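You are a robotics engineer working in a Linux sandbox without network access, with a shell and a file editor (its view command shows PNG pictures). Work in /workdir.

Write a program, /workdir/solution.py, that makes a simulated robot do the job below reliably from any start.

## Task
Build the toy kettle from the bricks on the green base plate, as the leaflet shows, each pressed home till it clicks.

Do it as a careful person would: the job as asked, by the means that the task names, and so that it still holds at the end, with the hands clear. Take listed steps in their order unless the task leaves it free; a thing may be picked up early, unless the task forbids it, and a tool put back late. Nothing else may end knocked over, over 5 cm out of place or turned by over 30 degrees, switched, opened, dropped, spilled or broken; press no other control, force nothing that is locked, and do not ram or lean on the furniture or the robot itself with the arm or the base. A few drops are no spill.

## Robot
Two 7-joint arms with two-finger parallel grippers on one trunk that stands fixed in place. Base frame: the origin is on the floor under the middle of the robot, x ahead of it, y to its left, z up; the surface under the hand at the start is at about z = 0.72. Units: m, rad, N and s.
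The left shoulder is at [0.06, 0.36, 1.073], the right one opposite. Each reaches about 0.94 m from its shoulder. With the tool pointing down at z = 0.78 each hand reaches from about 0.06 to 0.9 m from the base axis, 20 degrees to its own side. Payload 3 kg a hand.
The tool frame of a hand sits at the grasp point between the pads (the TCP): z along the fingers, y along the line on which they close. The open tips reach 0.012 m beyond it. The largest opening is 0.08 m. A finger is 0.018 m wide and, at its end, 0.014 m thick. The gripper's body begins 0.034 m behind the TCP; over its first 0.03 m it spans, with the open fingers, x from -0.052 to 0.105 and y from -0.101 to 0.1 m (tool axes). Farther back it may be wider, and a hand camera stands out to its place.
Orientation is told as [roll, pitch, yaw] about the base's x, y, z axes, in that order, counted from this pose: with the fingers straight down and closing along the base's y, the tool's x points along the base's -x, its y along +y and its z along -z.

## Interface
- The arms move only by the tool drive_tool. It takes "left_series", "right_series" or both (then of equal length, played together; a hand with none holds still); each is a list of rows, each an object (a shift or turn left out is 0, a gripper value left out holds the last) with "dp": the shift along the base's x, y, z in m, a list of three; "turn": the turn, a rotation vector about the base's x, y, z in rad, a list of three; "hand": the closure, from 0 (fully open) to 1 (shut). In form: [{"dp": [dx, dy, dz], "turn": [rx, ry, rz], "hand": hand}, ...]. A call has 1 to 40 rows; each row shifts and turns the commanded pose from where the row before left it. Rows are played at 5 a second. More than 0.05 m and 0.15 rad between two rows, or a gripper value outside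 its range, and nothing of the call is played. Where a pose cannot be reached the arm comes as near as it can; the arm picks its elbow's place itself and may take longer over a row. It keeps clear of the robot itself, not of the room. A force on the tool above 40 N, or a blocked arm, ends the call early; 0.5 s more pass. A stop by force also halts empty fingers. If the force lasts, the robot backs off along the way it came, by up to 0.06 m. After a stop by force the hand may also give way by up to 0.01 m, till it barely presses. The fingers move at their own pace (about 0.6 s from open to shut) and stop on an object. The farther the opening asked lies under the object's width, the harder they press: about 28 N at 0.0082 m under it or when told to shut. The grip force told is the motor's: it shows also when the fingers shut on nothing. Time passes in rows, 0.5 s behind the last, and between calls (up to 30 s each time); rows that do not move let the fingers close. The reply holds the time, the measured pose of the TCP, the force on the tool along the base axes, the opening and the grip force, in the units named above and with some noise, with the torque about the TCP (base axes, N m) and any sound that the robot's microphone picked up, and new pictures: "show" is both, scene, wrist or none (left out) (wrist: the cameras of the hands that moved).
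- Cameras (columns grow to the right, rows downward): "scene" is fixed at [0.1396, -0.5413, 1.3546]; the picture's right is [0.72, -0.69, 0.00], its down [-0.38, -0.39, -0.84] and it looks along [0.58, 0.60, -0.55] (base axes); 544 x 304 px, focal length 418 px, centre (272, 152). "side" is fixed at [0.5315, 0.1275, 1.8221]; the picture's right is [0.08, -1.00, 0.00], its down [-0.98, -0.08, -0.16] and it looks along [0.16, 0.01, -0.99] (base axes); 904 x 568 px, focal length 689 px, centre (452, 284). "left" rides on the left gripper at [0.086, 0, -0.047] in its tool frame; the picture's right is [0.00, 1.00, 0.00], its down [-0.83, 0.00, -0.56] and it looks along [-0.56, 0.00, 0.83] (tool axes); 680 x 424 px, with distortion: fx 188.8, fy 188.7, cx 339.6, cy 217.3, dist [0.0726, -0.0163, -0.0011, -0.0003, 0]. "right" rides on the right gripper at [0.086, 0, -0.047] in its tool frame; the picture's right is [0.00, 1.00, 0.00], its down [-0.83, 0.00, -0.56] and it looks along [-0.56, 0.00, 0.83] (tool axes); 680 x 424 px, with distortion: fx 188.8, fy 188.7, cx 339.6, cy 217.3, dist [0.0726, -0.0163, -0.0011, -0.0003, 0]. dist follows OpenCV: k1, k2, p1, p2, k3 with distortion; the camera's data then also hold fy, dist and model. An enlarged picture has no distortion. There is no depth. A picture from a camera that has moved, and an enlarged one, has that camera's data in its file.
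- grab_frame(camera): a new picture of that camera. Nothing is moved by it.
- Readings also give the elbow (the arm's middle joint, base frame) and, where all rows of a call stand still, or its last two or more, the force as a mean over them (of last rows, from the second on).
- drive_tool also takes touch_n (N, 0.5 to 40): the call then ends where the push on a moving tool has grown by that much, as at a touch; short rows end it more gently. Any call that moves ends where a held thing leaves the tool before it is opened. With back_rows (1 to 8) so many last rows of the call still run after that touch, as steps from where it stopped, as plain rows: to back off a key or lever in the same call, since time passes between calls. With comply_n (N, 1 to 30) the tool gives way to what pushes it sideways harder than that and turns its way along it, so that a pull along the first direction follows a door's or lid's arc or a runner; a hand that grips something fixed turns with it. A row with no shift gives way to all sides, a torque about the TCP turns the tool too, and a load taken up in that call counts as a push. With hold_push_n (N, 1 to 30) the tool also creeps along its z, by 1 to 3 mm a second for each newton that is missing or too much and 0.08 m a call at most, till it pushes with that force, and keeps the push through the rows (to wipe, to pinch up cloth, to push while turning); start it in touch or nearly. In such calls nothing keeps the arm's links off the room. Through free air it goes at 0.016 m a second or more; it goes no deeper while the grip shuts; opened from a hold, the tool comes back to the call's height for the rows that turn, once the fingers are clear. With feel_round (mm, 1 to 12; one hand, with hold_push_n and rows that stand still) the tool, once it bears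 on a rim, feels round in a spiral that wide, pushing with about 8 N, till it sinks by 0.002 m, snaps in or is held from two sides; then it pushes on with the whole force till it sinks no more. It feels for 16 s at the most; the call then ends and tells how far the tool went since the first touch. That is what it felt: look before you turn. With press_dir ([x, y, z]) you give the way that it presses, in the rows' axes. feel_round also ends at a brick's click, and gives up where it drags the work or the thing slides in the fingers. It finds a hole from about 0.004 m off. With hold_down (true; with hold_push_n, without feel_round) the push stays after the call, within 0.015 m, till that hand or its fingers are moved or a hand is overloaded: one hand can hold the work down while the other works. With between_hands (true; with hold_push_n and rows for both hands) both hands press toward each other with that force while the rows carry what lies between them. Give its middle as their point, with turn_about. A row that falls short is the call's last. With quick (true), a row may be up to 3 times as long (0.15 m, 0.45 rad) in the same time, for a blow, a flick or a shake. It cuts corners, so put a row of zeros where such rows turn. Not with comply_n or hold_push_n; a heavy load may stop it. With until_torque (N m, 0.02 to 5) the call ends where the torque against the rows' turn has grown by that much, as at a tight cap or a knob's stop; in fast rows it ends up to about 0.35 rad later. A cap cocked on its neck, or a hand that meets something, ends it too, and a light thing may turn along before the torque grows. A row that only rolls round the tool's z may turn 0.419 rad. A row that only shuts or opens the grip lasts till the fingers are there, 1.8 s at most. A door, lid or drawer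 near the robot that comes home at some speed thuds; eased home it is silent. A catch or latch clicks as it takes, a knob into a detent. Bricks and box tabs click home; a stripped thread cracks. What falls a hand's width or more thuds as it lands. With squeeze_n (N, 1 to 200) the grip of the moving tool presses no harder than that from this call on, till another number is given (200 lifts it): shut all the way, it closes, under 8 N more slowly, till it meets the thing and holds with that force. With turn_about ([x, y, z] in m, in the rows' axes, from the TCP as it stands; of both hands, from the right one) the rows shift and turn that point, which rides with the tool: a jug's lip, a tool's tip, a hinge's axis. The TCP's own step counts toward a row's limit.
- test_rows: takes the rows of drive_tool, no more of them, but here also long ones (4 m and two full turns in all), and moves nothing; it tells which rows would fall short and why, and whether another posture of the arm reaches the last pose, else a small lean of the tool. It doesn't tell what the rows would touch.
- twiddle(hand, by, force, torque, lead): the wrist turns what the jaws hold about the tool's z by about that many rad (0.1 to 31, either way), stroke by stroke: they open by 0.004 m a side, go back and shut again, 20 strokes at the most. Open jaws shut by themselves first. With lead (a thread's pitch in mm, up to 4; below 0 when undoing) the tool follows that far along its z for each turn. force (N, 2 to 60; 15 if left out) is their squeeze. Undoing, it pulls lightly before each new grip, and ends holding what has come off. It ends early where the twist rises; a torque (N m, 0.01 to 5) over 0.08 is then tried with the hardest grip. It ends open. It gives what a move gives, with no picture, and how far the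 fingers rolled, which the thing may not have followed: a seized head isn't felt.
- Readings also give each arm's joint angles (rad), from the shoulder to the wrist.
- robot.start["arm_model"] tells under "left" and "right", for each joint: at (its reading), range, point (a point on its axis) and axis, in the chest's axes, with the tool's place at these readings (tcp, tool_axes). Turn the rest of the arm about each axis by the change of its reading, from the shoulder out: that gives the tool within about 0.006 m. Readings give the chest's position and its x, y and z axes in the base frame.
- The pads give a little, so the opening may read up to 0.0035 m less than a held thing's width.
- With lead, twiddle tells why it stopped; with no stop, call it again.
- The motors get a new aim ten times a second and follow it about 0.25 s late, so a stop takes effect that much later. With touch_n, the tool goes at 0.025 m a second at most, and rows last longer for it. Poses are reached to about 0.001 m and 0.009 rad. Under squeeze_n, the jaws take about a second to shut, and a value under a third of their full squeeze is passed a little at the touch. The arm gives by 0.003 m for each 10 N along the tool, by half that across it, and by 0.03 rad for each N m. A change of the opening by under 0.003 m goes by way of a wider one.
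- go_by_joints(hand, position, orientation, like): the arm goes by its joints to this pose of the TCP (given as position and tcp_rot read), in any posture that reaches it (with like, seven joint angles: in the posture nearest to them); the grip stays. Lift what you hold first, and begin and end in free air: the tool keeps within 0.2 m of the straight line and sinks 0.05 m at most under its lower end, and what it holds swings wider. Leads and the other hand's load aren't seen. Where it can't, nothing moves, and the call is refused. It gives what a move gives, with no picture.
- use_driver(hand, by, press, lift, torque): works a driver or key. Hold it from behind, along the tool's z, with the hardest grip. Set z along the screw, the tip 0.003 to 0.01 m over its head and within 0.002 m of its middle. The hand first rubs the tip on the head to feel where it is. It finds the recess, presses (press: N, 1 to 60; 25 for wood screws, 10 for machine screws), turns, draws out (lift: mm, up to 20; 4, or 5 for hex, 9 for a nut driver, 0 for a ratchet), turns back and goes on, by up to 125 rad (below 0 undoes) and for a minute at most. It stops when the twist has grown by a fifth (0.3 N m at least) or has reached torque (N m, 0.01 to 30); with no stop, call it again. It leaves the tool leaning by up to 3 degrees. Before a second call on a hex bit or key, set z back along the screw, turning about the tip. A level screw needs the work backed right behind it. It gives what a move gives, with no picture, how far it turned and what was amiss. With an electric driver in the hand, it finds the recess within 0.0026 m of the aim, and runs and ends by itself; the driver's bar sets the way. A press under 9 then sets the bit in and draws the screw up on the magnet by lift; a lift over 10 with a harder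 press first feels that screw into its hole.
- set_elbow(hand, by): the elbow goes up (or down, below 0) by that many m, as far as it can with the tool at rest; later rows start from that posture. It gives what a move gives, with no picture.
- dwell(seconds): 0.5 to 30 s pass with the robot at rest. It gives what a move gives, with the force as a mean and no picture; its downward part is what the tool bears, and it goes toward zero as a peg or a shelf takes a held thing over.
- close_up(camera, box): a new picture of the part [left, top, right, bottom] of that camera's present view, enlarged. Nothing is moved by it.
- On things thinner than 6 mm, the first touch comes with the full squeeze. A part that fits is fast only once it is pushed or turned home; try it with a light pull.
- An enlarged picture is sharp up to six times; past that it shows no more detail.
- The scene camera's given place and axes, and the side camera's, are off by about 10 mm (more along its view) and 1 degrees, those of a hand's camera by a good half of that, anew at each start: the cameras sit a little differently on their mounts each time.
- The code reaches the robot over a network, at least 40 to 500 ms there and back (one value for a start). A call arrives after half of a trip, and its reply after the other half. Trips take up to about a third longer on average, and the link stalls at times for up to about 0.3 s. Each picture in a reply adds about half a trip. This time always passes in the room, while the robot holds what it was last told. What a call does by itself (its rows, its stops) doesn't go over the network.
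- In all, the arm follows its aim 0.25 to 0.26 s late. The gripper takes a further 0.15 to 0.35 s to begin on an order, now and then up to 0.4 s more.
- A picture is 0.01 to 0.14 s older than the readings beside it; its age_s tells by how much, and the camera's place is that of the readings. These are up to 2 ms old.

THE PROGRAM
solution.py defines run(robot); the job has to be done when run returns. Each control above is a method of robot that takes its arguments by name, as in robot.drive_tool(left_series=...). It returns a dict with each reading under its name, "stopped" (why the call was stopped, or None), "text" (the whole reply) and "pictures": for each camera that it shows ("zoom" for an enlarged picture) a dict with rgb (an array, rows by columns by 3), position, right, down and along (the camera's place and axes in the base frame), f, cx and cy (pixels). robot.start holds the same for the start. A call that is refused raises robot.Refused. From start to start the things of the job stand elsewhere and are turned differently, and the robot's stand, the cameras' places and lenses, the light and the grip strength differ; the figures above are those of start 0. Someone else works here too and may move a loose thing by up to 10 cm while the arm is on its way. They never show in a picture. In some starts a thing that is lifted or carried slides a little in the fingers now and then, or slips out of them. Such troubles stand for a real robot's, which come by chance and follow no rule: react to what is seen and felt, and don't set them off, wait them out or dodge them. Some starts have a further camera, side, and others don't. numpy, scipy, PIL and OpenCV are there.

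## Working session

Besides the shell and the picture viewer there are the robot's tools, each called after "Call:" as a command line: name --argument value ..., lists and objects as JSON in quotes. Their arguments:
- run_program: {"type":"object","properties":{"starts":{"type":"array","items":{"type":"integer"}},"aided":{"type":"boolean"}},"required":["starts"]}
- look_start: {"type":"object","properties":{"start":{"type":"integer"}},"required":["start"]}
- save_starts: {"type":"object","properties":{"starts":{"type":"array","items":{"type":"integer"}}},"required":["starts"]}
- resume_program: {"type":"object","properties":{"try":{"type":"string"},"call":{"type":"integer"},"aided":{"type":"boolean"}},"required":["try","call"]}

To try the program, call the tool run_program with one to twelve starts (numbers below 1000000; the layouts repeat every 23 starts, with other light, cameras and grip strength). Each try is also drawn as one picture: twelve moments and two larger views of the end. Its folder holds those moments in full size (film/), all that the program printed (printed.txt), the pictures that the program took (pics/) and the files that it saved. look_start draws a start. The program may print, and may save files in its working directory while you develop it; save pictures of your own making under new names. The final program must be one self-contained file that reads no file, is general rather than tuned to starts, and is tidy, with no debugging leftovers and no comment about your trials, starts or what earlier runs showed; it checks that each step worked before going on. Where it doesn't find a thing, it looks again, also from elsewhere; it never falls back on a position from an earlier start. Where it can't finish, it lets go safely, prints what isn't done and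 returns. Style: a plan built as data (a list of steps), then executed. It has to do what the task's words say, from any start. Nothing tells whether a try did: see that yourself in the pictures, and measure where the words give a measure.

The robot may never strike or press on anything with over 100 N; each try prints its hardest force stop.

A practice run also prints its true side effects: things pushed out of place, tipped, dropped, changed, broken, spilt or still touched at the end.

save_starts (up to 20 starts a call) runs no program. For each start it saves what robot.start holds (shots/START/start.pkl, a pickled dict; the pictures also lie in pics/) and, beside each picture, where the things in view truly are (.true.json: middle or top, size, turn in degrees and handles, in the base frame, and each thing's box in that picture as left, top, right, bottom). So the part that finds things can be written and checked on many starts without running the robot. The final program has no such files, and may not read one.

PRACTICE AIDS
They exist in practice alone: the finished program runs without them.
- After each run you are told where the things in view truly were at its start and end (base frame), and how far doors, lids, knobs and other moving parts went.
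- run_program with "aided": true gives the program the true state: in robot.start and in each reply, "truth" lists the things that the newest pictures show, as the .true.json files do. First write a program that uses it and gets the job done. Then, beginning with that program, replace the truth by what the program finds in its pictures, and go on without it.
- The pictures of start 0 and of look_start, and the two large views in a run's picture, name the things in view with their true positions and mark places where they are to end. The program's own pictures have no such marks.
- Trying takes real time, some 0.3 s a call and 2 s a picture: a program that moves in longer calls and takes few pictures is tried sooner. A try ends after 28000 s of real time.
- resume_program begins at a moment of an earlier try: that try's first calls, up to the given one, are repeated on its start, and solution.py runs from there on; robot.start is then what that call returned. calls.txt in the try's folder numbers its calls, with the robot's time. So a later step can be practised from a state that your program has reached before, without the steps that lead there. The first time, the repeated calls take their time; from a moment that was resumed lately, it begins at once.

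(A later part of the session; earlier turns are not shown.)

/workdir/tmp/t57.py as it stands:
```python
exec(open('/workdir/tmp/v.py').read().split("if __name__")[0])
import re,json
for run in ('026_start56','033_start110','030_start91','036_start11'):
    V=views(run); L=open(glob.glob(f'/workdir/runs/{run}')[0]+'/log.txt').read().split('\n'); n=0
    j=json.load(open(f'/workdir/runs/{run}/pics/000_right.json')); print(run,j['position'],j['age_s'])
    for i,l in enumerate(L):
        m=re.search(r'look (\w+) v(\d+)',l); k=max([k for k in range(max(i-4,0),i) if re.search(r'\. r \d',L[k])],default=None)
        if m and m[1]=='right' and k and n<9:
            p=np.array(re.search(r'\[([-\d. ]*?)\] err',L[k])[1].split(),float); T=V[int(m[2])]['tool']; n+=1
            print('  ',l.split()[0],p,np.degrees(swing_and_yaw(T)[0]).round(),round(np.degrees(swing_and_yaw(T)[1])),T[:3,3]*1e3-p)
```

```bash
cd /workdir && cat src/g_job.py
```

```text
# ---------------------------------------------------------------------------- the job

TRIES = 8
TROUBLES = (Setback, ValueError, IndexError, cv2.error)     # a fit may also break down on a useless picture
PATIENCE = 2000.0       # seconds after which the job is given up
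WIGGLE = 0.0025
SPOUT_RIGHT = rot_z(-np.pi / 2)
AS_GRIPPED = np.array([0.01, 0.0005, 0.0002, 0.005, 0.005, 0.005])
SLID = np.array([0.01, 0.0005, 0.005, 0.005, 0.2, 0.005])
SEATED = np.array([0.001, 0.001, 0.005, 0.001, 0.001, 0.02])
CALIBRATION_VIEWS = {"left": [(20, 0, 0), (-40, 20, 0), (-90, 0, 0), (-135, 0, 0), (-70, -15, -20)],
                     "right": [(40, 0, 0), (100, 0, 0)]}
LOOKOUTS = {"left": [(0.68, 0.30, 0), (0.72, 0.40, -90), (0.68, 0.12, 0), (0.74, 0.22, 80)],
            "right": [(0.68, -0.12, 0), (0.70, -0.26, 90), (0.68, -0.32, 0), (0.70, -0.10, -60)]}
SEARCH_OFFSETS = 0.0008 * np.array([(0, 0), (0, 0), (1, 0), (-1, 0), (0, 1), (0, -1),
                                    (1, 1), (-1, -1), (1, -1), (-1, 1)])


def patch_of_table(x, y, level, half_x, half_y):
    return np.array([(x + a * half_x, y + b * half_y, level) for a, b in product((-1, 1), repeat=2)])


class Job:
    def __init__(self, robot):
        self.link = Link(robot)
        self.left, self.right = self.hands = Hand(self.link, "left"), Hand(self.link, "right")
        self.table = Table(self.left.arm, self.right.arm)
        self.home = None
        self.clicks_due = {}
        self.deadline = self.link.reading["t"] + PATIENCE

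    # ------------------------------------------------------------------------ getting about

    def hand_of(self, arm):
        return self.left if arm is self.left.arm else self.right

    def rest_pose(self, hand):
        return tool_pose([0.66, 0.39 * hand.arm.sign, self.table.level + 0.22], 0)

    def travel(self, hand, goal, opening=None):
        if self.link.reading["t"] > self.deadline:
            raise Setback("the job has taken too long")
        other = self.right if hand is self.left else self.left
        if np.linalg.norm(other.pose[:3, 3] - self.rest_pose(other)[:3, 3]) > 0.03:
            self.move(other, self.rest_pose(other))
        if abs(hand.elbow_error(goal)) > ELBOW_PLAY and not hand.held and hand.reaching_out:
            hand.rise(max(self.table.level + 0.16 - hand.aim[2, 3], 0.0))
            hand.tuck_elbow(goal)
        self.move(hand, goal, opening)

    def move(self, hand, goal, opening=None):
        opening = None if hand.held else opening
        widest = max(hand.opening, opening or 0.0)
        first, *rest = self.table.route(hand.arm, hand.aim, goal, widest, hand.held)
        if first[2, 3] > hand.aim[2, 3] + 0.002 and opening is not None:
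            hand.follow([first])
        hand.follow([first, *rest], opening)

    def lookout(self, hand, number):
        x, y, yaw = LOOKOUTS[hand.side][number]
        self.travel(hand, tool_pose([x, y, self.table.level + 0.25], np.radians(yaw)), WIDEST)
        return hand.look(patch_of_table(0.76, y, self.table.level, 0.2, 0.25))

    # ------------------------------------------------------------------------ looking

    def sight_plate(self):
        """The base plate as seen from the first lookout that shows it."""
        table = self.table
        axes = SPOUT_RIGHT if table.plate is None else table.plate[:3, :3]
        for number, hand in product(range(4), [hand for hand in self.hands if not hand.held]):
            plate = find_plate(self.lookout(hand, number), table.level, axes, table.built, FAIR)
            if plate:
                return plate
        raise Setback("the base plate is nowhere to be seen")

    def calibrate_cameras(self):
        table = self.table
        plate, sightings = self.sight_plate(), []
        plate.pose[2, 3] = table.level
        for hand in self.hands:
            for angles in CALIBRATION_VIEWS[hand.side]:
                self.travel(hand, hand.facing(plate.centre, 0.24, *np.radians(angles)))
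                view = hand.look(plate.hull, 0.025)
                seen = find_plate(view, table.level, SPOUT_RIGHT, least=0.7)
                if seen:
                    sightings.append((hand.side, view, seen))
        sides = [side for side, _, _ in sightings]
        if sides.count("left") < 4 or "right" not in sides:
            raise Setback("too few good views of the base plate")
        seats, pose, misfit = calibrate(sightings)
        if misfit > 0.9:
            raise Setback("the views of the base plate disagree")
        for hand in self.hands:
            hand.seat = seats[hand.side]
        table.level = pose[2, 3]
        table.plate = self.home = Part(BASE, pose).turned_like(SPOUT_RIGHT).pose

    def locate_leaflet(self):
        table = self.table
        for ahead, apart in ((0.68, 0.15), (0.62, 0.10), (0.66, 0.22)):
            views = []
            for hand in self.hands[::-1]:
                y = table.plate[1, 3] + hand.arm.sign * apart
                self.travel(hand, tool_pose([ahead, y, table.level + 0.24], 0, np.radians(-30)), WIDEST)
                views.append(hand.look(patch_of_table(1.05, table.plate[1, 3], table.level + 0.05, 0.2, 0.3), 0.05))
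            table.leaflet = find_leaflet(views, table.level, Part(BASE, table.plate))
            if table.leaflet is not None:
                table.fixed = leaflet_points(table.leaflet)
                table.edge = find_table_edge(self.lookout(self.left, 0), table.level)
                return
        raise Setback("the leaflet is nowhere to be seen")

    @property
    def screens(self):
        return [leaflet_points(self.table.leaflet, 0.03)]

    def parts_in(self, view, least=SURE):
        table = self.table
        return [part for part in find_parts(view, table.level, table.model, self.screens, table.loose, least)
                if part.stray or not any(part.shape is other.shape and part.overlaps(other) for other in table.doubted)]

    def inspect(self, hand, points, margin):
        """Look closely at a place, and bring the list of loose parts up to date with what is there."""
        table = self.table
        view = hand.look(points, margin)
        cut_off = [part for part in table.loose if not view.shows(part, 0.8)]
        found = [part for part in self.parts_in(view)
                 if not any(part.shape is not other.shape and part.overlaps(other) for other in cut_off)]
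        unseen = [part for part in table.loose if not any(part.overlaps(other) for other in found)
                  and not (view.shows(part, 0.9, table.model) and view.share(part) < 0.2)]
        wanted = [brick.shape for brick in table.wanted]
        table.loose = []
        for part in found + unseen:
            if part.shape in wanted:
                wanted.remove(part.shape)
                table.loose.append(part)
        return [part for part in found if part in table.loose]

    def scan(self, number, thorough):
        """Look for missing parts from one lookout of each hand."""
        table = self.table
        for hand in self.hands:
            if not table.missing:
                return
            for hint in self.parts_in(self.lookout(hand, number), LIKELY):
                if not any(hint.shape is part.shape and hint.overlaps(part) for part in table.loose):
                    self.inspect(hand, hint.hull, 0.03)
            middle = LOOKOUTS[hand.side][number][1]
            for x, y in product((0.84, 0.74, 0.64), middle + np.array([0, -0.13, 0.13])):
                if thorough and table.missing:
                    self.inspect(hand, patch_of_table(x, y, table.level + 0.01, 0.07, 0.085), 0.0)

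    def suspect_places(self, shape, number):
        """Where a part may have fallen: where its colour shows with no known cause, and on the model."""
        table = self.table
        spots = [part.centre for part in table.doubted if part.shape is shape and shape.colour == "white"]
        for hand in self.hands:
            view = self.lookout(hand, number)
            mask = unexplained(view, shape.colour, table.model + table.loose, self.screens)
            for patch in patches(view, mask) if shape.colour != "white" else ():
                spot = view.on_level(np.argwhere(patch).mean(axis=0)[::-1], table.level + 0.012)
                if (table.edge < spot[0] < 1.0 and abs(spot[1]) < 0.65
                        and all(np.linalg.norm(spot - other) > 0.04 for other in spots)):
                    spots.append(spot)
        places = [patch_of_table(*spot, *[shape.half[0]] * 2) for spot in spots[:3]]
        on_model = not spots or min(np.linalg.norm(spot - table.plate[:3, 3]) for spot in spots) < 0.12
        places.insert(0 if on_model else len(places), np.vstack([part.hull for part in table.model]))
        return places

    def search_fallen(self, number):
        """Look from all round for missing parts that lie askew or on other things."""
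        table = self.table
        for shape in table.missing:
            for points in self.suspect_places(shape, number):
                middle = (points.min(axis=0) + points.max(axis=0)) / 2
                hand = self.left if middle[1] > -0.05 else self.right
                views = []
                for yaw in np.radians(np.array([60, -5, -70, -135]) - 20 * number) * hand.arm.sign:
                    tool = hand.facing(middle, 0.23, yaw, np.radians(-12))
                    if table.free(hand.arm, tool, WIDEST, table.obstacles(), 0.03):
                        self.travel(hand, tool, WIDEST)
                        views.append(hand.look(points, 0.04))
                stray = find_stray(views, shape, table.level, table.model + table.loose, self.screens)
                if stray:
                    table.loose.append(stray)
                    break

    def survey(self):
        """Look from one place after another until all loose parts are known."""
        self.scan(0, thorough=False)
        for number in range(4):
            self.scan(number, thorough=True)
            if number < 2:
                self.search_fallen(number)
        if self.table.missing:
            raise Setback(f"the {self.table.missing[0].name} is nowhere to be seen")

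    def look_at_model(self, hand):
        return hand.look(np.vstack([part.hull for part in self.table.model]))

    def measure_model(self, view, others=(), doubtful=None):
        """Take the model's pose from a view, which has to show it close to where it was expected."""
        table = self.table
        others, bricks = [*others, *table.loose], [brick for brick in table.built if brick is not doubtful]
        seen = fit_model(view, table.plate, bricks, others)
        if seen.quality < FAIR or stud_off(view, seen, bricks, others):
            raise Setback("the model is not where it was")
        table.plate = levelled(seen.pose, table.level)

    def check_model(self, hand):
        view = self.look_at_model(hand)
        self.measure_model(view, [Part(hand.held.shape, view.tool @ hand.held.pose)] if hand.held else [])

    def refind_model(self):
        """Find the model anew, wherever it has got to. Returns its shift."""
        table, hand = self.table, self.right if self.left.held else self.left
        before = seen = Part(BASE, table.plate)
        for _ in range(3):
            yaw = heading(seen.turned_like(rot_z(-hand.arm.sign * np.pi / 2)).pose)
            self.travel(hand, hand.facing(seen.centre, 0.24, yaw))
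            found = find_plate(hand.look(seen.hull, 0.06), table.level, before.pose[:3, :3], table.built, FAIR)
            table.plate = levelled((found or seen).pose, table.level)
            with suppress(Setback):
                self.check_model(hand)
                return table.plate[:3, 3] - before.pose[:3, 3]
            table.plate = before.pose
            seen = self.sight_plate()
        raise Setback("the model cannot be made out")

    # ------------------------------------------------------------------------ handling

    def look_again(self, hand, part):
        """The part as a close look shows it now, or None if it is not seen so."""
        table = self.table
        for seen in self.inspect(hand, part.hull, 0.035):
            if seen.shape is part.shape and seen.overlaps(part):
                return seen
        if part.stray and part in table.loose:
            return part
        table.loose = [other for other in table.loose if other is not part]
        table.doubted.append(part)
        return None

    def take(self, hand, part, grip):
        table, name = self.table, part.shape.name
        self.travel(hand, shifted(part.pose @ grip.before, HOVER * UP), grip.opening)
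        seen = self.look_again(hand, part)
        if not seen:
            raise Setback(f"the {name} is not where it was")
        table.doubted = [other for other in table.doubted if other.shape is not part.shape]
        pose = seen.turned_like(part.pose[:3, :3]).pose
        tool, up = pose @ grip.before, seen.top_side
        if (angle_between(pose, part.pose) > 0.2 or hand.arm.posture(tool)[0] < 0.002
                or gripper_gap(tool, grip.opening, table.obstacles(seen)) < 0.0005):
            raise Setback(f"the {name} lies otherwise than it seemed")
        above = min(np.ptp(seen.hull @ up), DEEPEST_GRIP) + 0.004
        hand.follow([shifted(tool, above * up)])
        landed = hand.lower(above, 5.0, 0.004, up)
        table.loose.remove(seen)
        if landed:
            if hand.pose[2, 3] > tool[2, 3] + 0.004:
                raise Setback(f"the fingers landed on something at the {name}")
            hand.rise(0.001)
        hand.set_fingers(0.0)
        if not grip.width - 0.005 < hand.opening < grip.width + 0.004:
            raise Setback(f"the fingers missed the {name}")
        miss = apply(inverse(hand.pose), tool[:3, 3]) * [1, 0, 1]
        hand.held = Part(part.shape, frame(miss) @ inverse(grip.after))

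    def lay(self, hand, place, leeway=0.008):
        """Lay the held part on the table. If it is then not seen there, the next survey finds it."""
        laid, tool = Part(hand.held.shape, place, stray=place[2, 2] < 0.99), place @ inverse(hand.held.pose)
        self.travel(hand, shifted(tool, 0.034 * UP))
        self.inspect(hand, laid.hull, 0.04)
        if footprint_gap(laid, self.table.loose) < 0.004:
            raise Setback("the place for the part is no longer free")
        hand.lower(0.034 + 0.004, 3.0, 0.003)
        if hand.pose[2, 3] > tool[2, 3] + leeway:
            raise Setback(f"the {laid.shape.name} met something before the table")
        hand.let_go()
        if laid.top_side[2] > 0.99 and laid.hull[:, 2].min() < self.table.level + 0.004:
            self.table.loose.append(laid)
        self.look_again(hand, laid)

    def carry(self, part, arm, grip, place):
        self.table.tried[grip] += part.stray
        self.take(self.hand_of(arm), part, grip)
        self.lay(self.hand_of(arm), place)

    def rake_in(self, stroke):
        """Draw a far part in under the end of a long brick. Where it gets to is seen when it is taken."""
        hand = self.hand_of(stroke.arm)
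        self.take(hand, stroke.rake, stroke.grip)
        self.travel(hand, shifted(stroke.tool, 0.03 * UP))
        hand.lower(0.03 + 0.005, 1.5, 0.003)
        hand.drag(0.001, stroke.shift)
        hand.rise(HOVER)
        stroke.part.pose = shifted(stroke.part.pose, stroke.shift)
        self.table.forget_strays()
        self.empty_hands()

    def slide_plate(self, goal):
        """Slide the model over the table under the fingertips."""
        table, hand = self.table, self.left
        for _ in range(3):
            shift = goal[:3, 3] - table.plate[:3, 3]
            if np.linalg.norm(shift) < 0.012:
                return
            touch = next(filter(None, (table.sliding_touch(share * shift) for share in (1, 0.85, 0.7, 0.5))), None)
            if not touch:
                raise Setback("there is no place to touch the model")
            on_plate = inverse(table.plate) @ touch[0]
            self.travel(hand, shifted(touch[0], HOVER * UP), touch[1])
            self.check_model(hand)
            tool = table.plate @ on_plate
            while not hand.arm.reaches(shifted(tool, shift), 0.008):
                shift = 0.9 * shift
            hand.follow([shifted(tool, 0.008 * UP)])
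            if not hand.lower(0.014, 3.0):
                raise Setback("the fingertips missed the model")
            hand.drag(0.003, shift)
            table.plate = shifted(table.plate, (hand.pose[:3, 3] - tool[:3, 3]) * [1, 1, 0])
            table.forget_strays()
            hand.rise(HOVER)
            self.refind_model()

    def make_ready(self):
        """Lay parts within easy reach, and draw the plate in where it lies too far out."""
        table = self.table
        for _ in range(3 * len(table.wanted) + 6):
            self.survey()
            if relay := table.next_relay():
                self.carry(*relay)
            elif table.plate_way():
                if any(footprint_gap(part, table.plate_way()[1:]) < 0.002 for part in table.loose if not part.stray):
                    raise Setback("parts lie in the way of the base plate")
                self.slide_plate(table.working_place())
            elif stroke := table.next_stroke():
                self.rake_in(stroke)
            elif relay := table.rake_relay():
                self.carry(*relay)
            elif any(np.linalg.norm(part.centre - table.plate[:3, 3]) < HAND_ROOM + 0.04
                     for part, brick in table.awkward() if part.stray or brick is table.wanted[0]):
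                table.extra_spare += 0.04
                if table.extra_spare > 0.13:
                    raise Setback("a part by the model cannot be reached")
            else:
                return
        raise Setback("the parts do not get within reach")

    # ------------------------------------------------------------------------ building

    def measure_load(self, view):
        """See how the part sits in the fingers; it may have slid there."""
        hand = self.left

        def fitted(x, z, pitch, freedom):
            pose = view.tool @ frame([x, 0, z], rot([0, pitch, 0])) @ hand.held.pose
            return fit(view, [Part(hand.held.shape, pose)], self.table.model, freedom, view.tool[:3, :3], 0.002)

        seen, slid = fitted(0, 0, 0, AS_GRIPPED), [fitted(0, 0, 0, SLID)]
        if max(seen.quality, slid[0].quality) < 0.7:
            slides = product(np.arange(-3, 4) * 0.004, (0, 0.004, 0.008), (-0.2, 0, 0.2))
            slid += [fitted(*slide, SLID) for slide in slides]
        seen = max([seen, *slid], key=lambda part: part.quality + 0.07 * (part is seen))
        if seen.quality < FAIR:
            raise Setback(f"the {seen.shape.name} is not as it should be in the fingers")
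        hand.held = replace(seen, pose=inverse(view.tool) @ seen.pose)
        return seen

    def look_at_load(self, *parts):
        hand = self.left
        load = Part(hand.held.shape, hand.pose @ hand.held.pose)
        return hand.look(np.vstack([part.hull for part in (load, *parts)]), 0.018)

    def aim_at(self, place):
        """Measure the load and the model in one close view."""
        table, view = self.table, self.look_at_load(place)
        seen = fit(view, table.model, [self.measure_load(view), *table.loose])
        if seen.quality < FAIR:
            raise Setback("the model is not where it was")
        table.plate = levelled(seen.pose, table.level)

    def model_hangs(self, brick):
        """After a small lift: whether the model came along. If not, the aim is taken anew."""
        table = self.table
        load, view = self.measure_load(self.look_at_load()), self.look_at_model(self.left)
        lift = load.pose[:3, 3] - brick.on(table.plate).pose[:3, 3] - ENGAGED * UP
        seen = max((fit_model(view, shifted(table.plate, share * lift), table.built, [load], ANY_WAY)
                    for share in (0, 1)), key=lambda part: part.quality)
        if seen.quality < FAIR or brick.on(seen.pose).pose[2, 3] - brick.on(table.plate).pose[2, 3] > lift[2] / 2:
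            return True
        self.measure_model(view, [load])
        return False

    def seat(self, brick):
        """Bring the held part on to its studs, and press it down as far as the grip allows."""
        table, hand = self.table, self.left
        beside = [other for other in table.built if other.layer == brick.layer
                  and footprint_gap(brick.on(table.plate), [other.on(table.plate)]) < 0.002]
        away = sum(np.sign(brick.column - other.column) for other in beside) * 0.0025
        above = max([other.shape.height for other in beside], default=0.0) + STUD_HEIGHT + 0.006
        top = max(part.hull[:, 2].max() for part in table.model) - brick.on(table.plate).pose[2, 3]

        def tool(height, along=0.0, across=0.0):
            place = shifted(brick.on(table.plate).pose, table.plate[:3, :3] @ [along, across, height])
            return place @ inverse(hand.held.pose)

        if np.linalg.norm(difference(hand.aim, tool(ENGAGED)) * POSE_WEIGHTS) > 0.004:
            self.travel(hand, tool(top + 0.024, away))
            self.measure_load(self.look_at_load())
            self.check_model(hand)
            hand.follow([tool(above, away)])
            self.aim_at(brick.on(table.plate))
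            if beside:
                hand.follow([tool(above, away)])
                hand.lower(above - STUD_HEIGHT - 0.003, 4.0, 0.004)
                if hand.pose[2, 3] > tool(STUD_HEIGHT + 0.006)[2, 3]:
                    raise Setback(f"the {brick.shape.name} met something on its way down")
        for along, across in SEARCH_OFFSETS:
            hand.follow([tool(STUD_HEIGHT + 0.0015, along, across)])
            height = hand.press(20.0, 0.0015, tool(0)[2, 3], WIGGLE)
            if self.clicked(brick) or height < ENGAGED / 2:
                return
            hand.follow([tool(STUD_HEIGHT + 0.005)])
            if self.model_hangs(brick):
                hand.lower(0.012, 5.0)
                return
        raise Setback(f"the {brick.shape.name} does not find its studs")

    def clicked(self, brick):
        return self.link.clicks >= self.clicks_due[brick]

    def over(self, brick, height, along=0.0):
        """The tool with its tips at a height over a brick's place."""
        return brick.on(self.table.plate).pose @ tool_pose([brick.grip + along, 0, height + TIP], np.pi * brick.turned)

    def stands_proud(self, brick):
        """Whether a brick that was set is seen higher than its place."""
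        table, hand = self.table, self.left
        self.travel(hand, self.over(brick, brick.tips + HOVER))
        view = self.look_at_model(hand)
        self.measure_model(view, [brick.on(table.plate)], brick)
        place = brick.on(table.plate)
        seen = max((fit(view, [replace(place, pose=shifted(place.pose, z * UP))], table.model[:-1], SEATED, reach=0.002)
                    for z in (0, ENGAGED)), key=lambda part: part.quality)
        off = seen.pose[:3, 3] - place.pose[:3, 3]
        if seen.quality < FAIR or np.linalg.norm(off[:2]) > 0.002:
            table.built.remove(brick)
            raise Setback(f"the {brick.shape.name} is not in its place")
        return off[2] > ENGAGED / 2

    def press_home(self, brick):
        """Press a part that sits on its studs with the closed fingertips, here and there, until it clicks."""
        hand, top = self.left, brick.shape.box[1, 2]
        end = np.clip(brick.shape.half[0] - PITCH, 0.0, 2 * PITCH)
        for along in (0.0, -end, end, 0.0):
            hand.follow([self.over(brick, top + 0.012, along)], 0.0)
            hand.follow([self.over(brick, top + 0.005, along)])
            height = hand.press(37.0 if end > PITCH else 25.0, 0.002, self.over(brick, top)[2, 3])
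            hand.rise(0.012)
            if self.clicked(brick) and height < ENGAGED / 2:
                return

    def build(self, brick):
        table, hand = self.table, self.left
        if brick not in table.built:
            self.make_ready()
            pick = table.direct_pick(brick, table.loose, table.plate)
            if not pick:
                raise Setback(f"the {brick.shape.name} cannot be reached")
            self.take(hand, *pick)
            self.clicks_due.setdefault(brick, max(self.link.clicks, len(table.built)) + 1)
            self.seat(brick)
            table.built.append(brick)
            hand.let_go()
        if not self.stands_proud(brick) and self.clicked(brick):
            return
        self.press_home(brick)
        if self.stands_proud(brick):
            table.built.remove(brick)
            table.loose.append(Part(brick.shape, shifted(brick.on(table.plate).pose, ENGAGED * UP), stray=True))
            raise Setback(f"the {brick.shape.name} does not go down")
        if not self.clicked(brick):
            raise Setback(f"the {brick.shape.name} does not click")

    def put_plate_back(self):
        if np.linalg.norm(self.home[:2, 3] - self.table.plate[:2, 3]) > 0.03:
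            self.slide_plate(self.home)
        if np.linalg.norm(self.home[:2, 3] - self.table.plate[:2, 3]) > 0.04:
            raise Setback("the model does not slide back")

    def withdraw(self):
        for hand in self.hands:
            self.move(hand, self.rest_pose(hand), WIDEST)

    # ------------------------------------------------------------------------ after a setback

    def get_clear(self):
        for hand in self.hands:
            if hand.pose[2, 3] < self.table.level + 0.12:
                if hand.held:
                    hand.rise(HOVER)
                else:
                    hand.let_go()

    def empty_hands(self):
        for hand in self.hands:
            if hand.held:
                self.scan(0, thorough=False)
                self.lay(hand, self.table.parking(hand.arm, hand.aim, hand.held, hand.opening), leeway=np.inf)

    def recover(self):
        """Get clear, see where the model is, and lay down what is held."""
        self.get_clear()
        if self.table.plate is not None:
            jump = self.refind_model()
            if np.linalg.norm(jump) > 0.002:
                self.table.forget_strays()
            if np.linalg.norm(jump) > 0.03:
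                self.home = shifted(self.home, jump)
        self.empty_hands()

    def give_up(self):
        self.deadline = np.inf
        for action in (self.get_clear, self.empty_hands):
            with suppress(*TROUBLES):
                action()
        for hand in self.hands:
            with suppress(*TROUBLES):
                if hand.held:
                    hand.lower(hand.pose[2, 3] - self.table.level, 3.0, 0.004)
                    hand.let_go()
                self.move(hand, self.rest_pose(hand), WIDEST)


PLAN = [
    ("calibrate the hand cameras on the base plate", Job.calibrate_cameras, ()),
    ("locate the leaflet", Job.locate_leaflet, ()),
    ("find the loose parts", Job.survey, ()),
    ("bring the parts and the plate within reach", Job.make_ready, ()),
    *((f"set the {brick.shape.name} at column {brick.column + 1}", Job.build, (brick,)) for brick in KETTLE),
    ("slide the model back to where the plate lay", Job.put_plate_back, ()),
    ("take the hands away", Job.withdraw, ()),
]


def run(robot):
    job = Job(robot)
    for number, (name, action, arguments) in enumerate(PLAN):
        for attempt in range(TRIES):
            try:
                if attempt:
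                    job.recover()
                action(job, *arguments)
                break
            except TROUBLES as trouble:
                print(f"Setback while trying to {name}: {trouble}")
        else:
            job.give_up()
            print("Not done:", "; ".join(name for name, _, _ in PLAN[number:]))
            return
    print("The kettle is built.")
```

```bash
cd /workdir && sed -n '/^def calibrate/,/^LEAFLET_WIDTH/p' src/d_finding.py && cat dev_tail.py && cat tmp/v.py && python tmp/t57.py
```

```text
def calibrate(sightings):
    """From (camera name, view, plate) triples: each camera's true seat, the plate's pose, the misfit."""
    names = sorted({name for name, _, _ in sightings})
    guess = sightings[0][2].pose
    matches = []
    for name, view, plate in sightings:
        plate = plate.turned_like(guess[:3, :3])
        edges = visible_edges(view, [plate])
        pixels, normals, offsets, weights = match_edges(view, edges, plate.pose, 2.0)
        matches.append((name, view, edges.points, pixels + normals * offsets[:, None], normals, weights))

    def unpack(x):
        seats = {name: frame(seat[:3], rot(seat[3:])) for name, seat in zip(names, x[4:].reshape(-1, 6))}
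        return seats, frame(guess[:3, 3] + x[:3], rot_z(heading(guess) + x[3]))

    def misfits(x):
        seats, pose = unpack(x)
        for name, view, points, pixels, normals, weights in matches:
            local = apply(inverse(view.given @ seats[name]) @ pose, points)
            seen = view.focal * local[:, :2] / local[:, 2:] + view.middle
            yield weights * np.sum((seen - pixels) * normals, axis=1)

    solved = least_squares(lambda x: np.concatenate([*misfits(x), 30 * x[4:]]), np.zeros(4 + 6 * len(names)),
                           loss="soft_l1", f_scale=0.7, x_scale=0.01)
    return *unpack(solved.x), max(np.mean(np.abs(misfit)) for misfit in misfits(solved.x))


LEAFLET_WIDTH, LEAFLET_LENGTH, LEAFLET_DEPTH = 0.42, 0.305, 0.195


# ======== development only
import pickle as _pickle, time as _time, builtins as _b, traceback as _tb, os as _os
_T0=_time.time(); _WATCH=2400
_log=open('log.txt','w'); _depth=[0]; _link=[None]; _n=[0]
np.set_printoptions(suppress=True,linewidth=200,precision=2)
def _L(*a):
    t=_link[0].reading['t'] if _link[0] else 0
    _log.write(f'{t:6.1f} #{_n[0]} '+' '*_depth[0]+' '.join(str(x) for x in a)+'\n'); _log.flush()
def print(*a):
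    _L('PRINT',*a)
    import sys
    if sys.exc_info()[0] not in (None,Setback): _L('Error',_tb.format_exc()); _b.print('Error',_tb.format_exc()[-500:])
    if a[0][0].isupper() and not ((_DROP or _TUMBLE) and (a[0].startswith('Drop') or 'dropped' in a[0])): _b.print(' '.join(map(str,a)).replace('Setback while trying to','!').replace(' brick','').replace('two-by-','x')[:110])
def _d(x):
    if isinstance(x,Part): return f'<{x.shape.name[:14]} {x.pose[:3,3]*1e3} {np.degrees(heading(x.pose)):.1f} q{x.quality:.2f}>'
    if isinstance(x,Brick): return f'<{x.shape.name[:14]} c{x.column}>'
    if isinstance(x,Hand): return x.side
    if isinstance(x,Stroke): return _d([x.rake,x.grip,x.part,x.tool,x.shift*1e3])
    if isinstance(x,Grip): return f'<grip c{x.cost:.1f} {x.before[:3,3]*1e3} sw{np.degrees(swing_and_yaw(x.before)[0]).round()} y{np.degrees(swing_and_yaw(x.before)[1]):.0f} o{x.opening*1e3:.0f}>'
    if isinstance(x,np.ndarray) and x.shape==(4,4): return f'{x[:3,3]*1e3} {np.degrees(heading(x)):.1f}'
    if isinstance(x,np.ndarray) and x.size>6: return '..'
    if isinstance(x,(list,tuple)): return '['+' '.join(_d(y) for y in x)+']'
    if isinstance(x,(View,Job)): return ''
    if isinstance(x,float): return f'{x:.4f}'
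    return str(x)
def _wrap(cls,name,after=None):
    f=getattr(cls,name)
    def g(self,*a,**k):
        _L(name,*[_d(x) for x in a]); _depth[0]+=1
        try:
            r=f(self,*a,**k)
            if r is not None or after: _L('->',_d(r) if r is not None else '',after(self,*a) if after else '')
            return r
        finally: _depth[0]-=1
    setattr(cls,name,g)
    for i,p in enumerate(PLAN):
        if p[1] is f: PLAN[i]=(p[0],g,p[2])
def _rel(job,brick,*a):
    h=job.left
    if not h.held: return ''
    e=inverse(brick.on(job.table.plate).pose)@h.pose@h.held.pose
    return f'rel {e[:3,3]*1e3} rot {np.degrees(rotvec(e[:3,:3]))} held {h.held.pose[:3,3]*1e3} {np.degrees(rotvec(h.held.pose[:3,:3]@rot([0,np.pi,0]))) if abs(h.held.pose[0,0]+1)<.5 else ""}'
_job=[None]; _brick=[None]
for _m in 'rake_in stands_proud calibrate_cameras locate_leaflet sight_plate refind_model lay slide_plate press_home recover inspect take build seat'.split():
    if hasattr(Job,_m): _wrap(Job,_m)
_wrap(Job,'aim_at',lambda j,*a:_rel(j,_brick[0])); _wrap(Job,'search_fallen');  _wrap(Job,'model_hangs',_rel); _wrap(Job,'measure_model',lambda s,*a:_d(s.table.plate))
_seat=Job.seat
def _seat2(self,brick,*a):
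    if _DROP and brick not in _dropped:
        _dropped.append(brick)
        if not _rng: _rng.append(np.random.default_rng(int(abs(self.table.level)*1e9)%100000))
        g=_rng[0]
        if g.random()<_DROP:
            t=self.table; h=self.left; top=max(p.hull[:,2].max() for p in t.model)-brick.on(t.plate).pose[2,3]
            goal=shifted(brick.on(t.plate).pose,UP*(top+0.024))@inverse(h.held.pose)
            way=unit((goal[:3,3]-h.aim[:3,3])*[1,1,0]); d=g.choice([0,0.008,0.018,0.03,0.05,0.07])
            self.travel(h,shifted(goal,-way*(d+0.03))); n=KETTLE.index(brick); print(f'Drop {n} {d}'); h.held=None
            h.play([shifted(goal,-way*(d+0.03-0.01*i)) for i in (1,2,3,3,3)],0.2); h.set_fingers(0.001)
            raise Setback('dropped')
    _brick[0]=brick
    try: return _seat(self,brick,*a)
    finally: _brick[0]=None
Job.seat=_seat2
_init=Job.__init__
def _init2(self,robot): _init(self,robot); _job[0]=self; _link[0]=self.left.link
Job.__init__=_init2
_drive=Link.drive
def _drive2(self,**k):
    r=_drive(self,**k)
    h=_job[0].left if 'left_series' in k else _job[0].right; rows=k[h.side+'_series']
    ex=[l.replace('the force on the tool changed by as much as was asked','TOUCH').replace('; the commanded pose is now the measured one','')[:150] for l in r['text'].split('\n') if not l.startswith(('t:','left_','right_','chest')) and 'joints allow' not in l and not (l.startswith('stops so far') and len(l)<18) and l.strip()]
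    e=h.pose@inverse(h.aim)
    _L('.',h.side[0],len(rows),{a:b for a,b in k.items() if 'series' not in a} or '',h.pose[:3,3]*1e3,'err',(h.pose[:3,3]-h.aim[:3,3])*1e3,np.degrees(rotvec(e[:3,:3])),'F',r[h.side+'_force'],f'o{h.opening*1e3:.1f}',f"el{r[h.side+'_elbow'][1]:.2f}/{_lean(h):.2f}",
       _rel(_job[0],_brick[0]).split(' held')[0] if _brick[0] else '',*ex)
    return r
Link.drive=_drive2
_look=Hand.look; _views=[]
def _look2(self,*a,**k):
    _nf[0]=0; v=_look(self,*a,**k); _L('look',self.side,f'v{len(_views)}',f'f{v.focal:.0f}')
    _views.append(dict(truth=_truth[0],side=self.side,given=v.given,pose=v.pose,focal=v.focal,middle=v.middle,tool=v.tool,occ=v.occluders,opening=self.opening,
        jpg=cv2.imencode('.jpg',v.raw[:,:,::-1],[cv2.IMWRITE_JPEG_QUALITY,97,cv2.IMWRITE_JPEG_SAMPLING_FACTOR,cv2.IMWRITE_JPEG_SAMPLING_FACTOR_444])[1],plate=_job[0].table.plate,built=len(_job[0].table.built),level=_job[0].table.level,
        held=None if not self.held else (LOOSE_SHAPES.index(self.held.shape),self.held.pose),loose=[(LOOSE_SHAPES.index(p.shape),p.pose) for p in _job[0].table.loose]))
    return v
Hand.look=_look2
_vinit=View.__init__
def _vinit2(self,p,*a,**k): _vinit(self,p,*a,**k); self.raw=p['rgb']
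View.__init__=_vinit2
_fit=fit; _nf=[0]
def fit(view,parts,*a,**k):
    r=_fit(view,parts,*a,**k)
    if _brick[0] and r.quality>0.5 and r.shape is not BASE and _nf[0]<4: _nf[0]+=1; _L('fit',r.shape.name[:10],f'q{r.quality:.2f}',(r.pose[:3,3]-parts[0].pose[:3,3])*1e3)
    return r
_lean=lambda h:h.arm.elbow_lean(h.pose,np.array(h.link.reading[h.side+'_elbow']))-ELBOW_LEAN
_wrap(Hand,'tuck_elbow',lambda h,g:f'{_lean(h):.2f}')
class _Proxy:
    def __init__(s,r): s._r=r; s.start=r.start; s.Refused=r.Refused
    def __getattr__(s,name):
        def f(**k):
            if _time.time()-_T0>_WATCH: raise RuntimeError('WATCHDOG')
            r=getattr(s._r,name)(**k); _n[0]+=1; return r
        return f
def _enc(x):
    if isinstance(x,Part): return ('Part',_enc(x.shape),x.pose,x.quality,x.evidence,x.stray)
    if isinstance(x,Shape): return ('Shape',((BASE,)+LOOSE_SHAPES).index(x))
    if isinstance(x,Brick): return ('Brick',KETTLE.index(x))
    if isinstance(x,list): return [_enc(y) for y in x]
    if isinstance(x,dict): return {_enc(k):v for k,v in x.items()}
    return x
def _dec(x):
    if isinstance(x,tuple) and x and isinstance(x[0],str):
        if x[0]=='Part': return Part(_dec(x[1]),*x[2:])
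        if x[0]=='Shape': return ((BASE,)+LOOSE_SHAPES)[x[1]]
        if x[0]=='Brick': return KETTLE[x[1]]
    if isinstance(x,list): return [_dec(y) for y in x]
    if isinstance(x,dict): return {_dec(k):v for k,v in x.items()}
    return x
_states={}; _step=[0]
def _snap(job):
    keep=lambda o:{k:_enc(v) for k,v in vars(o).items() if not isinstance(v,(Link,Arm,Hand,Table,tuple)) and k not in('lens','fixed','tried','deadline')}
    _states[_n[0]]=dict(step=_step[0],job=keep(job),table=keep(job.table),left=keep(job.left),right=keep(job.right),
        clicks=job.link.clicks,lens={h.side:{**h.lens,'rgb':h.lens['rgb'].shape} for h in job.hands})
    _L('SNAP',_n[0],'step',_step[0])
_take=Job.take
def _take2(self,*a,**k):
    _snap(self); return _take(self,*a,**k)
Job.take=_take2
def _stepper(i,f):
    def g(job,*a):
        _step[0]=i; _snap(job); return f(job,*a)
    return g
for _i,_p in enumerate(PLAN): PLAN[_i]=(_p[0],_stepper(_i,_p[1]),_p[2])
_press=Hand.press
def _press2(self,force,gap,floor,wiggle=0.0):
    if wiggle and _OFF and len(_job[0].table.built) not in _seen:
        _seen.append(len(_job[0].table.built))
        a=len(_job[0].table.built)*2.4; d=_OFF*np.array([np.cos(a),np.sin(a),0]); _L('OFFSET',d*1e3); self.follow([shifted(self.aim,d)])
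    r=_press(self,force,gap,floor,wiggle); _L('PRINT','seat' if wiggle else 'home',self.link.clicks,round(r*1e3,2))
    if wiggle and _ENG:
        load=Part(self.held.shape,self.pose@self.held.pose); self.look(load.hull,0.022); _L('ENGAGED VIEW',len(_views)-1)
    return r
Hand.press=_press2
_seen=[]; _OFF=0; _ENG=False; _DROP=0; _dropped=[]; _rng=[]; _truth=[None]
_listen=Link.listen
def _listen2(self,reply):
    _listen(self,reply)
    if reply.get('pictures') and reply.get('truth'): _truth[0]=reply['truth']
Link.listen=_listen2
_fm=fit_model
def fit_model(*a,**k):
    r=_fm(*a,**k); _L('PRINT model',round(r.quality,2)); return r
_fs=find_stray
def find_stray(views,shape,*a):
    t=_time.process_time(); r=_fs(views,shape,*a); tr=_truth[0] or []; tr=tr['things'] if isinstance(tr,dict) else tr
    odd=[(x['name'][:16],x['centre'],x['yaw'],x['tilt']) for x in tr if x['name'][:3]==shape.name[:3]]
    _L('STRAY',shape.name,f'v{len(_views)-len(views)}..{len(_views)-1}',f'{_time.process_time()-t:.0f}s',None if not r else f'{r.centre*1e3} face {r.face} tilt {np.degrees(np.arccos(r.pose[2,2])):.0f} q{r.quality:.2f} e{r.evidence:.0f}',odd)
    return r
_TUMBLE=0
def _tumble(job):
    t=job.table; g=np.random.default_rng(int(abs(t.level)*1e9)%100000); h=job.left
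    for k in range(_TUMBLE):
        job.make_ready(); cand=[(p,gr) for p in t.loose for gr in carrying_grips(p.shape)[:4] if t.free(h.arm,p.pose@gr.before,gr.opening,t.obstacles(p))]
        shp=LOOSE_SHAPES[(int(abs(t.level)*1e9)+2*k)%7] if g.random()<0.75 else SLOPE
        cand=[c for c in cand if c[0].shape is shp] or cand; p,gr=cand[0]; job.take(h,p,gr)
        pts=cKDTree(t.obstacles()[:,:2]); xy=max(product(np.arange(.68,.79,.02),np.arange(.15,.4,.02)),key=lambda s:pts.query(s)[0])
        for _ in range(200):
            T=tool_pose([*xy,t.level+0.11],g.uniform(0,7),g.uniform(0.9,1.3)*(not p.shape.long),g.uniform(.95,1.15)*p.shape.long*g.choice([-1,1]))
            if h.arm.reaches(T,0.02) and T[1,2]>0.3 and lowest(T,HAND_BOXES)>t.level+0.035: break
        job.travel(h,T); h.set_fingers(0.07); h.rise(0.08); print(f'Drop tumble {p.shape.name}'); t.doubted.append(Part(p.shape,frame([*xy,t.level]))) if p.shape is WHITE else 0
        for a in range(5):
            try:
                if a: job.recover()
                job.make_ready(); _b.print(f'ok {p.shape.name[:12]} t{job.link.reading["t"]:.0f}'); break
            except Setback as e: print(f'Setback {e}')
        else: _b.print('FAILED',p.shape.name); return
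if _TUMBLE: del PLAN[4:]; PLAN.append(('tumble',_stepper(4,_tumble),()))
_PUSH=0
def _push(job):
    t=job.table; g=np.random.default_rng(int(abs(t.level)*1e9)%100000)
    if getattr(job,'pushed',0): return
    global FAR_OUT
    for arm in [t.helper,t.builder][g.random()<_PUSH:]:
      for part in sorted((p for p in t.loose if not p.shape.long and arm.distance(p.centre)<0.9),key=lambda p:-arm.distance(p.centre))[:1]:
        for goal in np.arange(g.uniform(0.92,0.96),0.889,-0.01):
          way=arm.outward(part.centre); sh=(goal-arm.distance(part.centre))*way; far=Part(part.shape,shifted(part.pose,sh))
          if box_gap(far.pose,far.shape.box[None],t.fixed)<0.01 or footprint_gap(far,[p for p in t.loose if p is not part])<0.005: continue
          for rake in sorted((p for p in t.loose if p.shape.long),key=lambda p:-p.shape.half[0]):
            for grip in raking_grips(rake.shape):
                edge=np.r_[part.centre[:2],part.hull[:,2].max()]+0.022*way
                tool=frame(edge,rot_z(np.arctan2(way[1],way[0]))@rot([0,0.01,0]))@frame([-rake.shape.half[0],0,0],rot_z(np.pi*(grip.after[0,3]>0)))@grip.after
                if t.free(arm,rake.pose@grip.before,grip.opening,t.obstacles(rake)) and all(t.free(arm,shifted(tool,k*sh),grip.width,t.obstacles(rake)) for k in (0,.5,1)):
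                    h=job.hand_of(arm); job.take(h,rake,grip); job.travel(h,shifted(tool,.03*UP)); h.lower(.035,1.5,.003); h.drag(.001,sh); h.rise(HOVER); job.pushed=1
                    print(f'Pushed {part.shape.name} to {far.centre[:2]} r{goal:.3f}'); part.pose=far.pose; job.empty_hands(); t.loose.remove(part) if part in t.loose else 0; return
    print('Not pushed')
if _PUSH: PLAN.insert(3,('push',_stepper(3,_push),()))
_RESUME=None
#RESUME
_run=run
def run(robot):
    t0=_time.time(); robot=_Proxy(robot)
    if _RESUME:
        import base64
        n,st=_pickle.loads(base64.b64decode(_RESUME)); _n[0]=n
        robot.start={**robot.start,'pictures':{k:{**v,'rgb':np.zeros(v['rgb'],np.uint8)} for k,v in st['lens'].items()}}
        del PLAN[:st['step']]
        def _init3(self,robot):
            _init2(self,robot)
            for o,k in ((self,'job'),(self.table,'table'),(self.left,'left'),(self.right,'right')):
                for a,b in st[k].items(): setattr(o,a,_dec(b))
            _dropped.extend(KETTLE); self.link.clicks=st.get('clicks',len(self.table.built))
            if self.table.leaflet is not None: self.table.fixed=leaflet_points(self.table.leaflet)
        Job.__init__=_init3
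    try: _run(robot)
    except Exception: _L(_tb.format_exc()); _b.print(_tb.format_exc()[-900:])
    finally:
        _L('END real',round(_time.time()-t0),'cpu',round(_time.process_time())); _pickle.dump(_views,open('views.pkl','wb')); _pickle.dump(_states,open('states.pkl','wb'))
import sys,pickle,cv2,numpy as np
exec(open('/workdir/tmp/vis.py').read())
def loadview(r):
    rgb=cv2.imdecode(r['jpg'],1)[:,:,::-1]; g=r['given']
    v=View(dict(rgb=rgb,position=g[:3,3],right=g[:3,0],down=g[:3,1],along=g[:3,2],f=r['focal'],cx=r['middle'][0]+.5,cy=r['middle'][1]+.5),inverse(g)@r['pose'],r['occ'])
    v.tool=r['tool']
    v.model=[] if r['plate'] is None else [Part(BASE,r['plate'])]+[b.on(r['plate']) for b in KETTLE[:r['built']]]
    v.loose=[Part(LOOSE_SHAPES[i],p) for i,p in r['loose']]; v.level=r['level']
    v.held=[] if not r['held'] else [Part(LOOSE_SHAPES[r['held'][0]],r['tool']@r['held'][1])]
    return v
def views(run): return pickle.load(open(sorted(glob.glob(f'/workdir/runs/*{run}*'))[-1]+'/views.pkl','rb'))
if __name__=='__main__' and len(sys.argv)>2:
    V=views(sys.argv[1]); ims=[]
    for a in sys.argv[2:]:
        v=loadview(V[int(a.rstrip('r'))]); im=draw(v,[] if a[-1]=='r' else v.model+v.loose+v.held)
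        cv2.putText(im,a,(5,20),0,.6,(0,0,255),2); ims.append(im)
    mont(ims,'/workdir/tmp/g.png',1 if len(ims)==1 else 2 if len(ims)<7 else 3,680 if len(ims)<5 else 560 if len(ims)<7 else 440)
026_start56 [0.5646, -0.1362, 1.0806] 0.116
   37.0 [716.8  31.1 877. ] [-0.  0.  0.] 40 [ 0.54 -1.73 -0.07]
   40.6 [733.6  -3.4 875.6] [-0. -0.  0.] 100 [ 2.31 -2.37 -0.22]
   46.3 [679.5 -71.2 960.5] [  0. -30.   0.] 0 [ 1.26 -0.1  -0.86]
   68.9 [ 679.1 -119.5  971.5] [-0. -0.  0.] 0 [ 0.18 -0.53 -0.06]
   68.9 [ 679.1 -119.5  971.5] [-0. -0.  0.] 0 [ 0.18 -0.52  0.05]
   87.0 [ 679.1 -118.9  969.1] [ 0. -0.  0.] 0 [ 0.01 -0.19 -0.07]
   87.0 [ 679.1 -118.9  969.1] [ 0. -0.  0.] 0 [ 0.03 -0.28  0.05]
   93.7 [ 683.2 -257.3  789.9] [-0.  0.  0.] 118 [ 2.9  -1.8  -0.02]
   101.8 [ 628.  -164.8  770.7] [-0. -0.  0.] 90 [ 1.93 -2.02 -0.33]
033_start110 [0.4716, -0.0957, 1.0014] 0.054
   38.0 [688.6  73.2 877.5] [-0.  0.  0.] 40 [ 0.38 -0.33  0.03]
   41.2 [708.4  42.  875.3] [-0.  0.  0.] 100 [ 1.34 -1.19 -0.31]
   46.7 [681.9 -36.  959.6] [ -0. -30.   0.] 0 [ 0.35  0.3  -0.74]
   65.8 [ 680.1 -119.2  970.3] [ 0.  0. -0.] 0 [-0.12 -0.12 -0.31]
   65.8 [ 680.1 -119.2  970.3] [ 0.  0. -0.] 0 [-0.11 -0.21 -0.3 ]
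   70.2 [ 743.1 -135.9  788.2] [ 0.  0. -0.] 20 [-0.14 -0.44 -0.17]
   78.1 [701.2 -60.7 767.7] [ 0.  0. -0.] 22 [ 0.11 -0.48 -0.27]
   85.4 [702.7 -60.7 788.4] [ 0.  0. -0.] 23 [-0.17 -0.16 -0.21]
   90.5 [ 788.7 -251.4  790. ] [-0.  0.  0.] 124 [ 1.73 -0.88 -0.09]
030_start91 [0.5851, -0.1606, 1.0848] 0.04
   37.9 [704.4  50.3 876.1] [ 0. -0.  0.] 40 [-0.47  0.54 -0.4 ]
   41.4 [722.   22.6 877.1] [ 0. -0.  0.] 100 [-1.52  1.03 -0.21]
   47.1 [680.9 -54.1 960.3] [  0. -30.   0.] 0 [0.36 0.01 0.62]
   67.7 [ 680.4 -121.1  967.9] [-0. -0.  0.] 0 [ 0.03 -0.01  0.04]
   67.7 [ 680.4 -121.1  967.9] [-0. -0.  0.] 0 [ 0.04 -0.2   0.15]
   87.0 [ 679.7 -118.6  969.1] [-0. -0.  0.] 0 [ 0.01 -0.13  0.  ]
   87.0 [ 679.7 -118.6  969.1] [-0. -0.  0.] 0 [ 0.02 -0.23  0.12]
   102.7 [ 680.  -120.2  967.4] [ 0. -0.  0.] 0 [-0.68  0.42 -0.08]
   157.0 [ 707.6 -158.3  787.2] [ 0.  0. -0.] 22 [-0.28  0.33 -0.09]
036_start11 [0.4494, -0.0421, 1.0298] 0.031
   38.4 [717.   31.4 876.1] [-0.  0.  0.] 40 [ 0.72 -1.61 -0.13]
   42.0 [733.3  -0.8 875.9] [-0. -0.  0.] 100 [ 2.55 -2.12  0.51]
   78.6 [719.4  32.8 876. ] [-0.  0.  0.] 40 [ 0.6  -1.61 -0.08]
   82.2 [731.7  -0.4 876.5] [-0.  0.  0.] 100 [ 2.56 -2.16 -0.24]
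   116.6 [718.4  30.6 875. ] [ 0.  0. -0.] 40 [ 0.33 -1.87 -0.11]
   120.2 [733.2  -0.7 876.3] [-0. -0.  0.] 100 [ 2.73 -2.23 -0.06]
   156.5 [719.5  32.4 874.6] [-0.  0.  0.] 40 [ 0.58 -1.43 -0.07]
   160.2 [732.5   0.2 877.1] [-0. -0.  0.] 100 [ 2.43 -2.26 -0.65]
   194.4 [717.7  32.5 876.6] [-0.  0.  0.] 40 [ 0.57 -1.57 -0.1 ]
```

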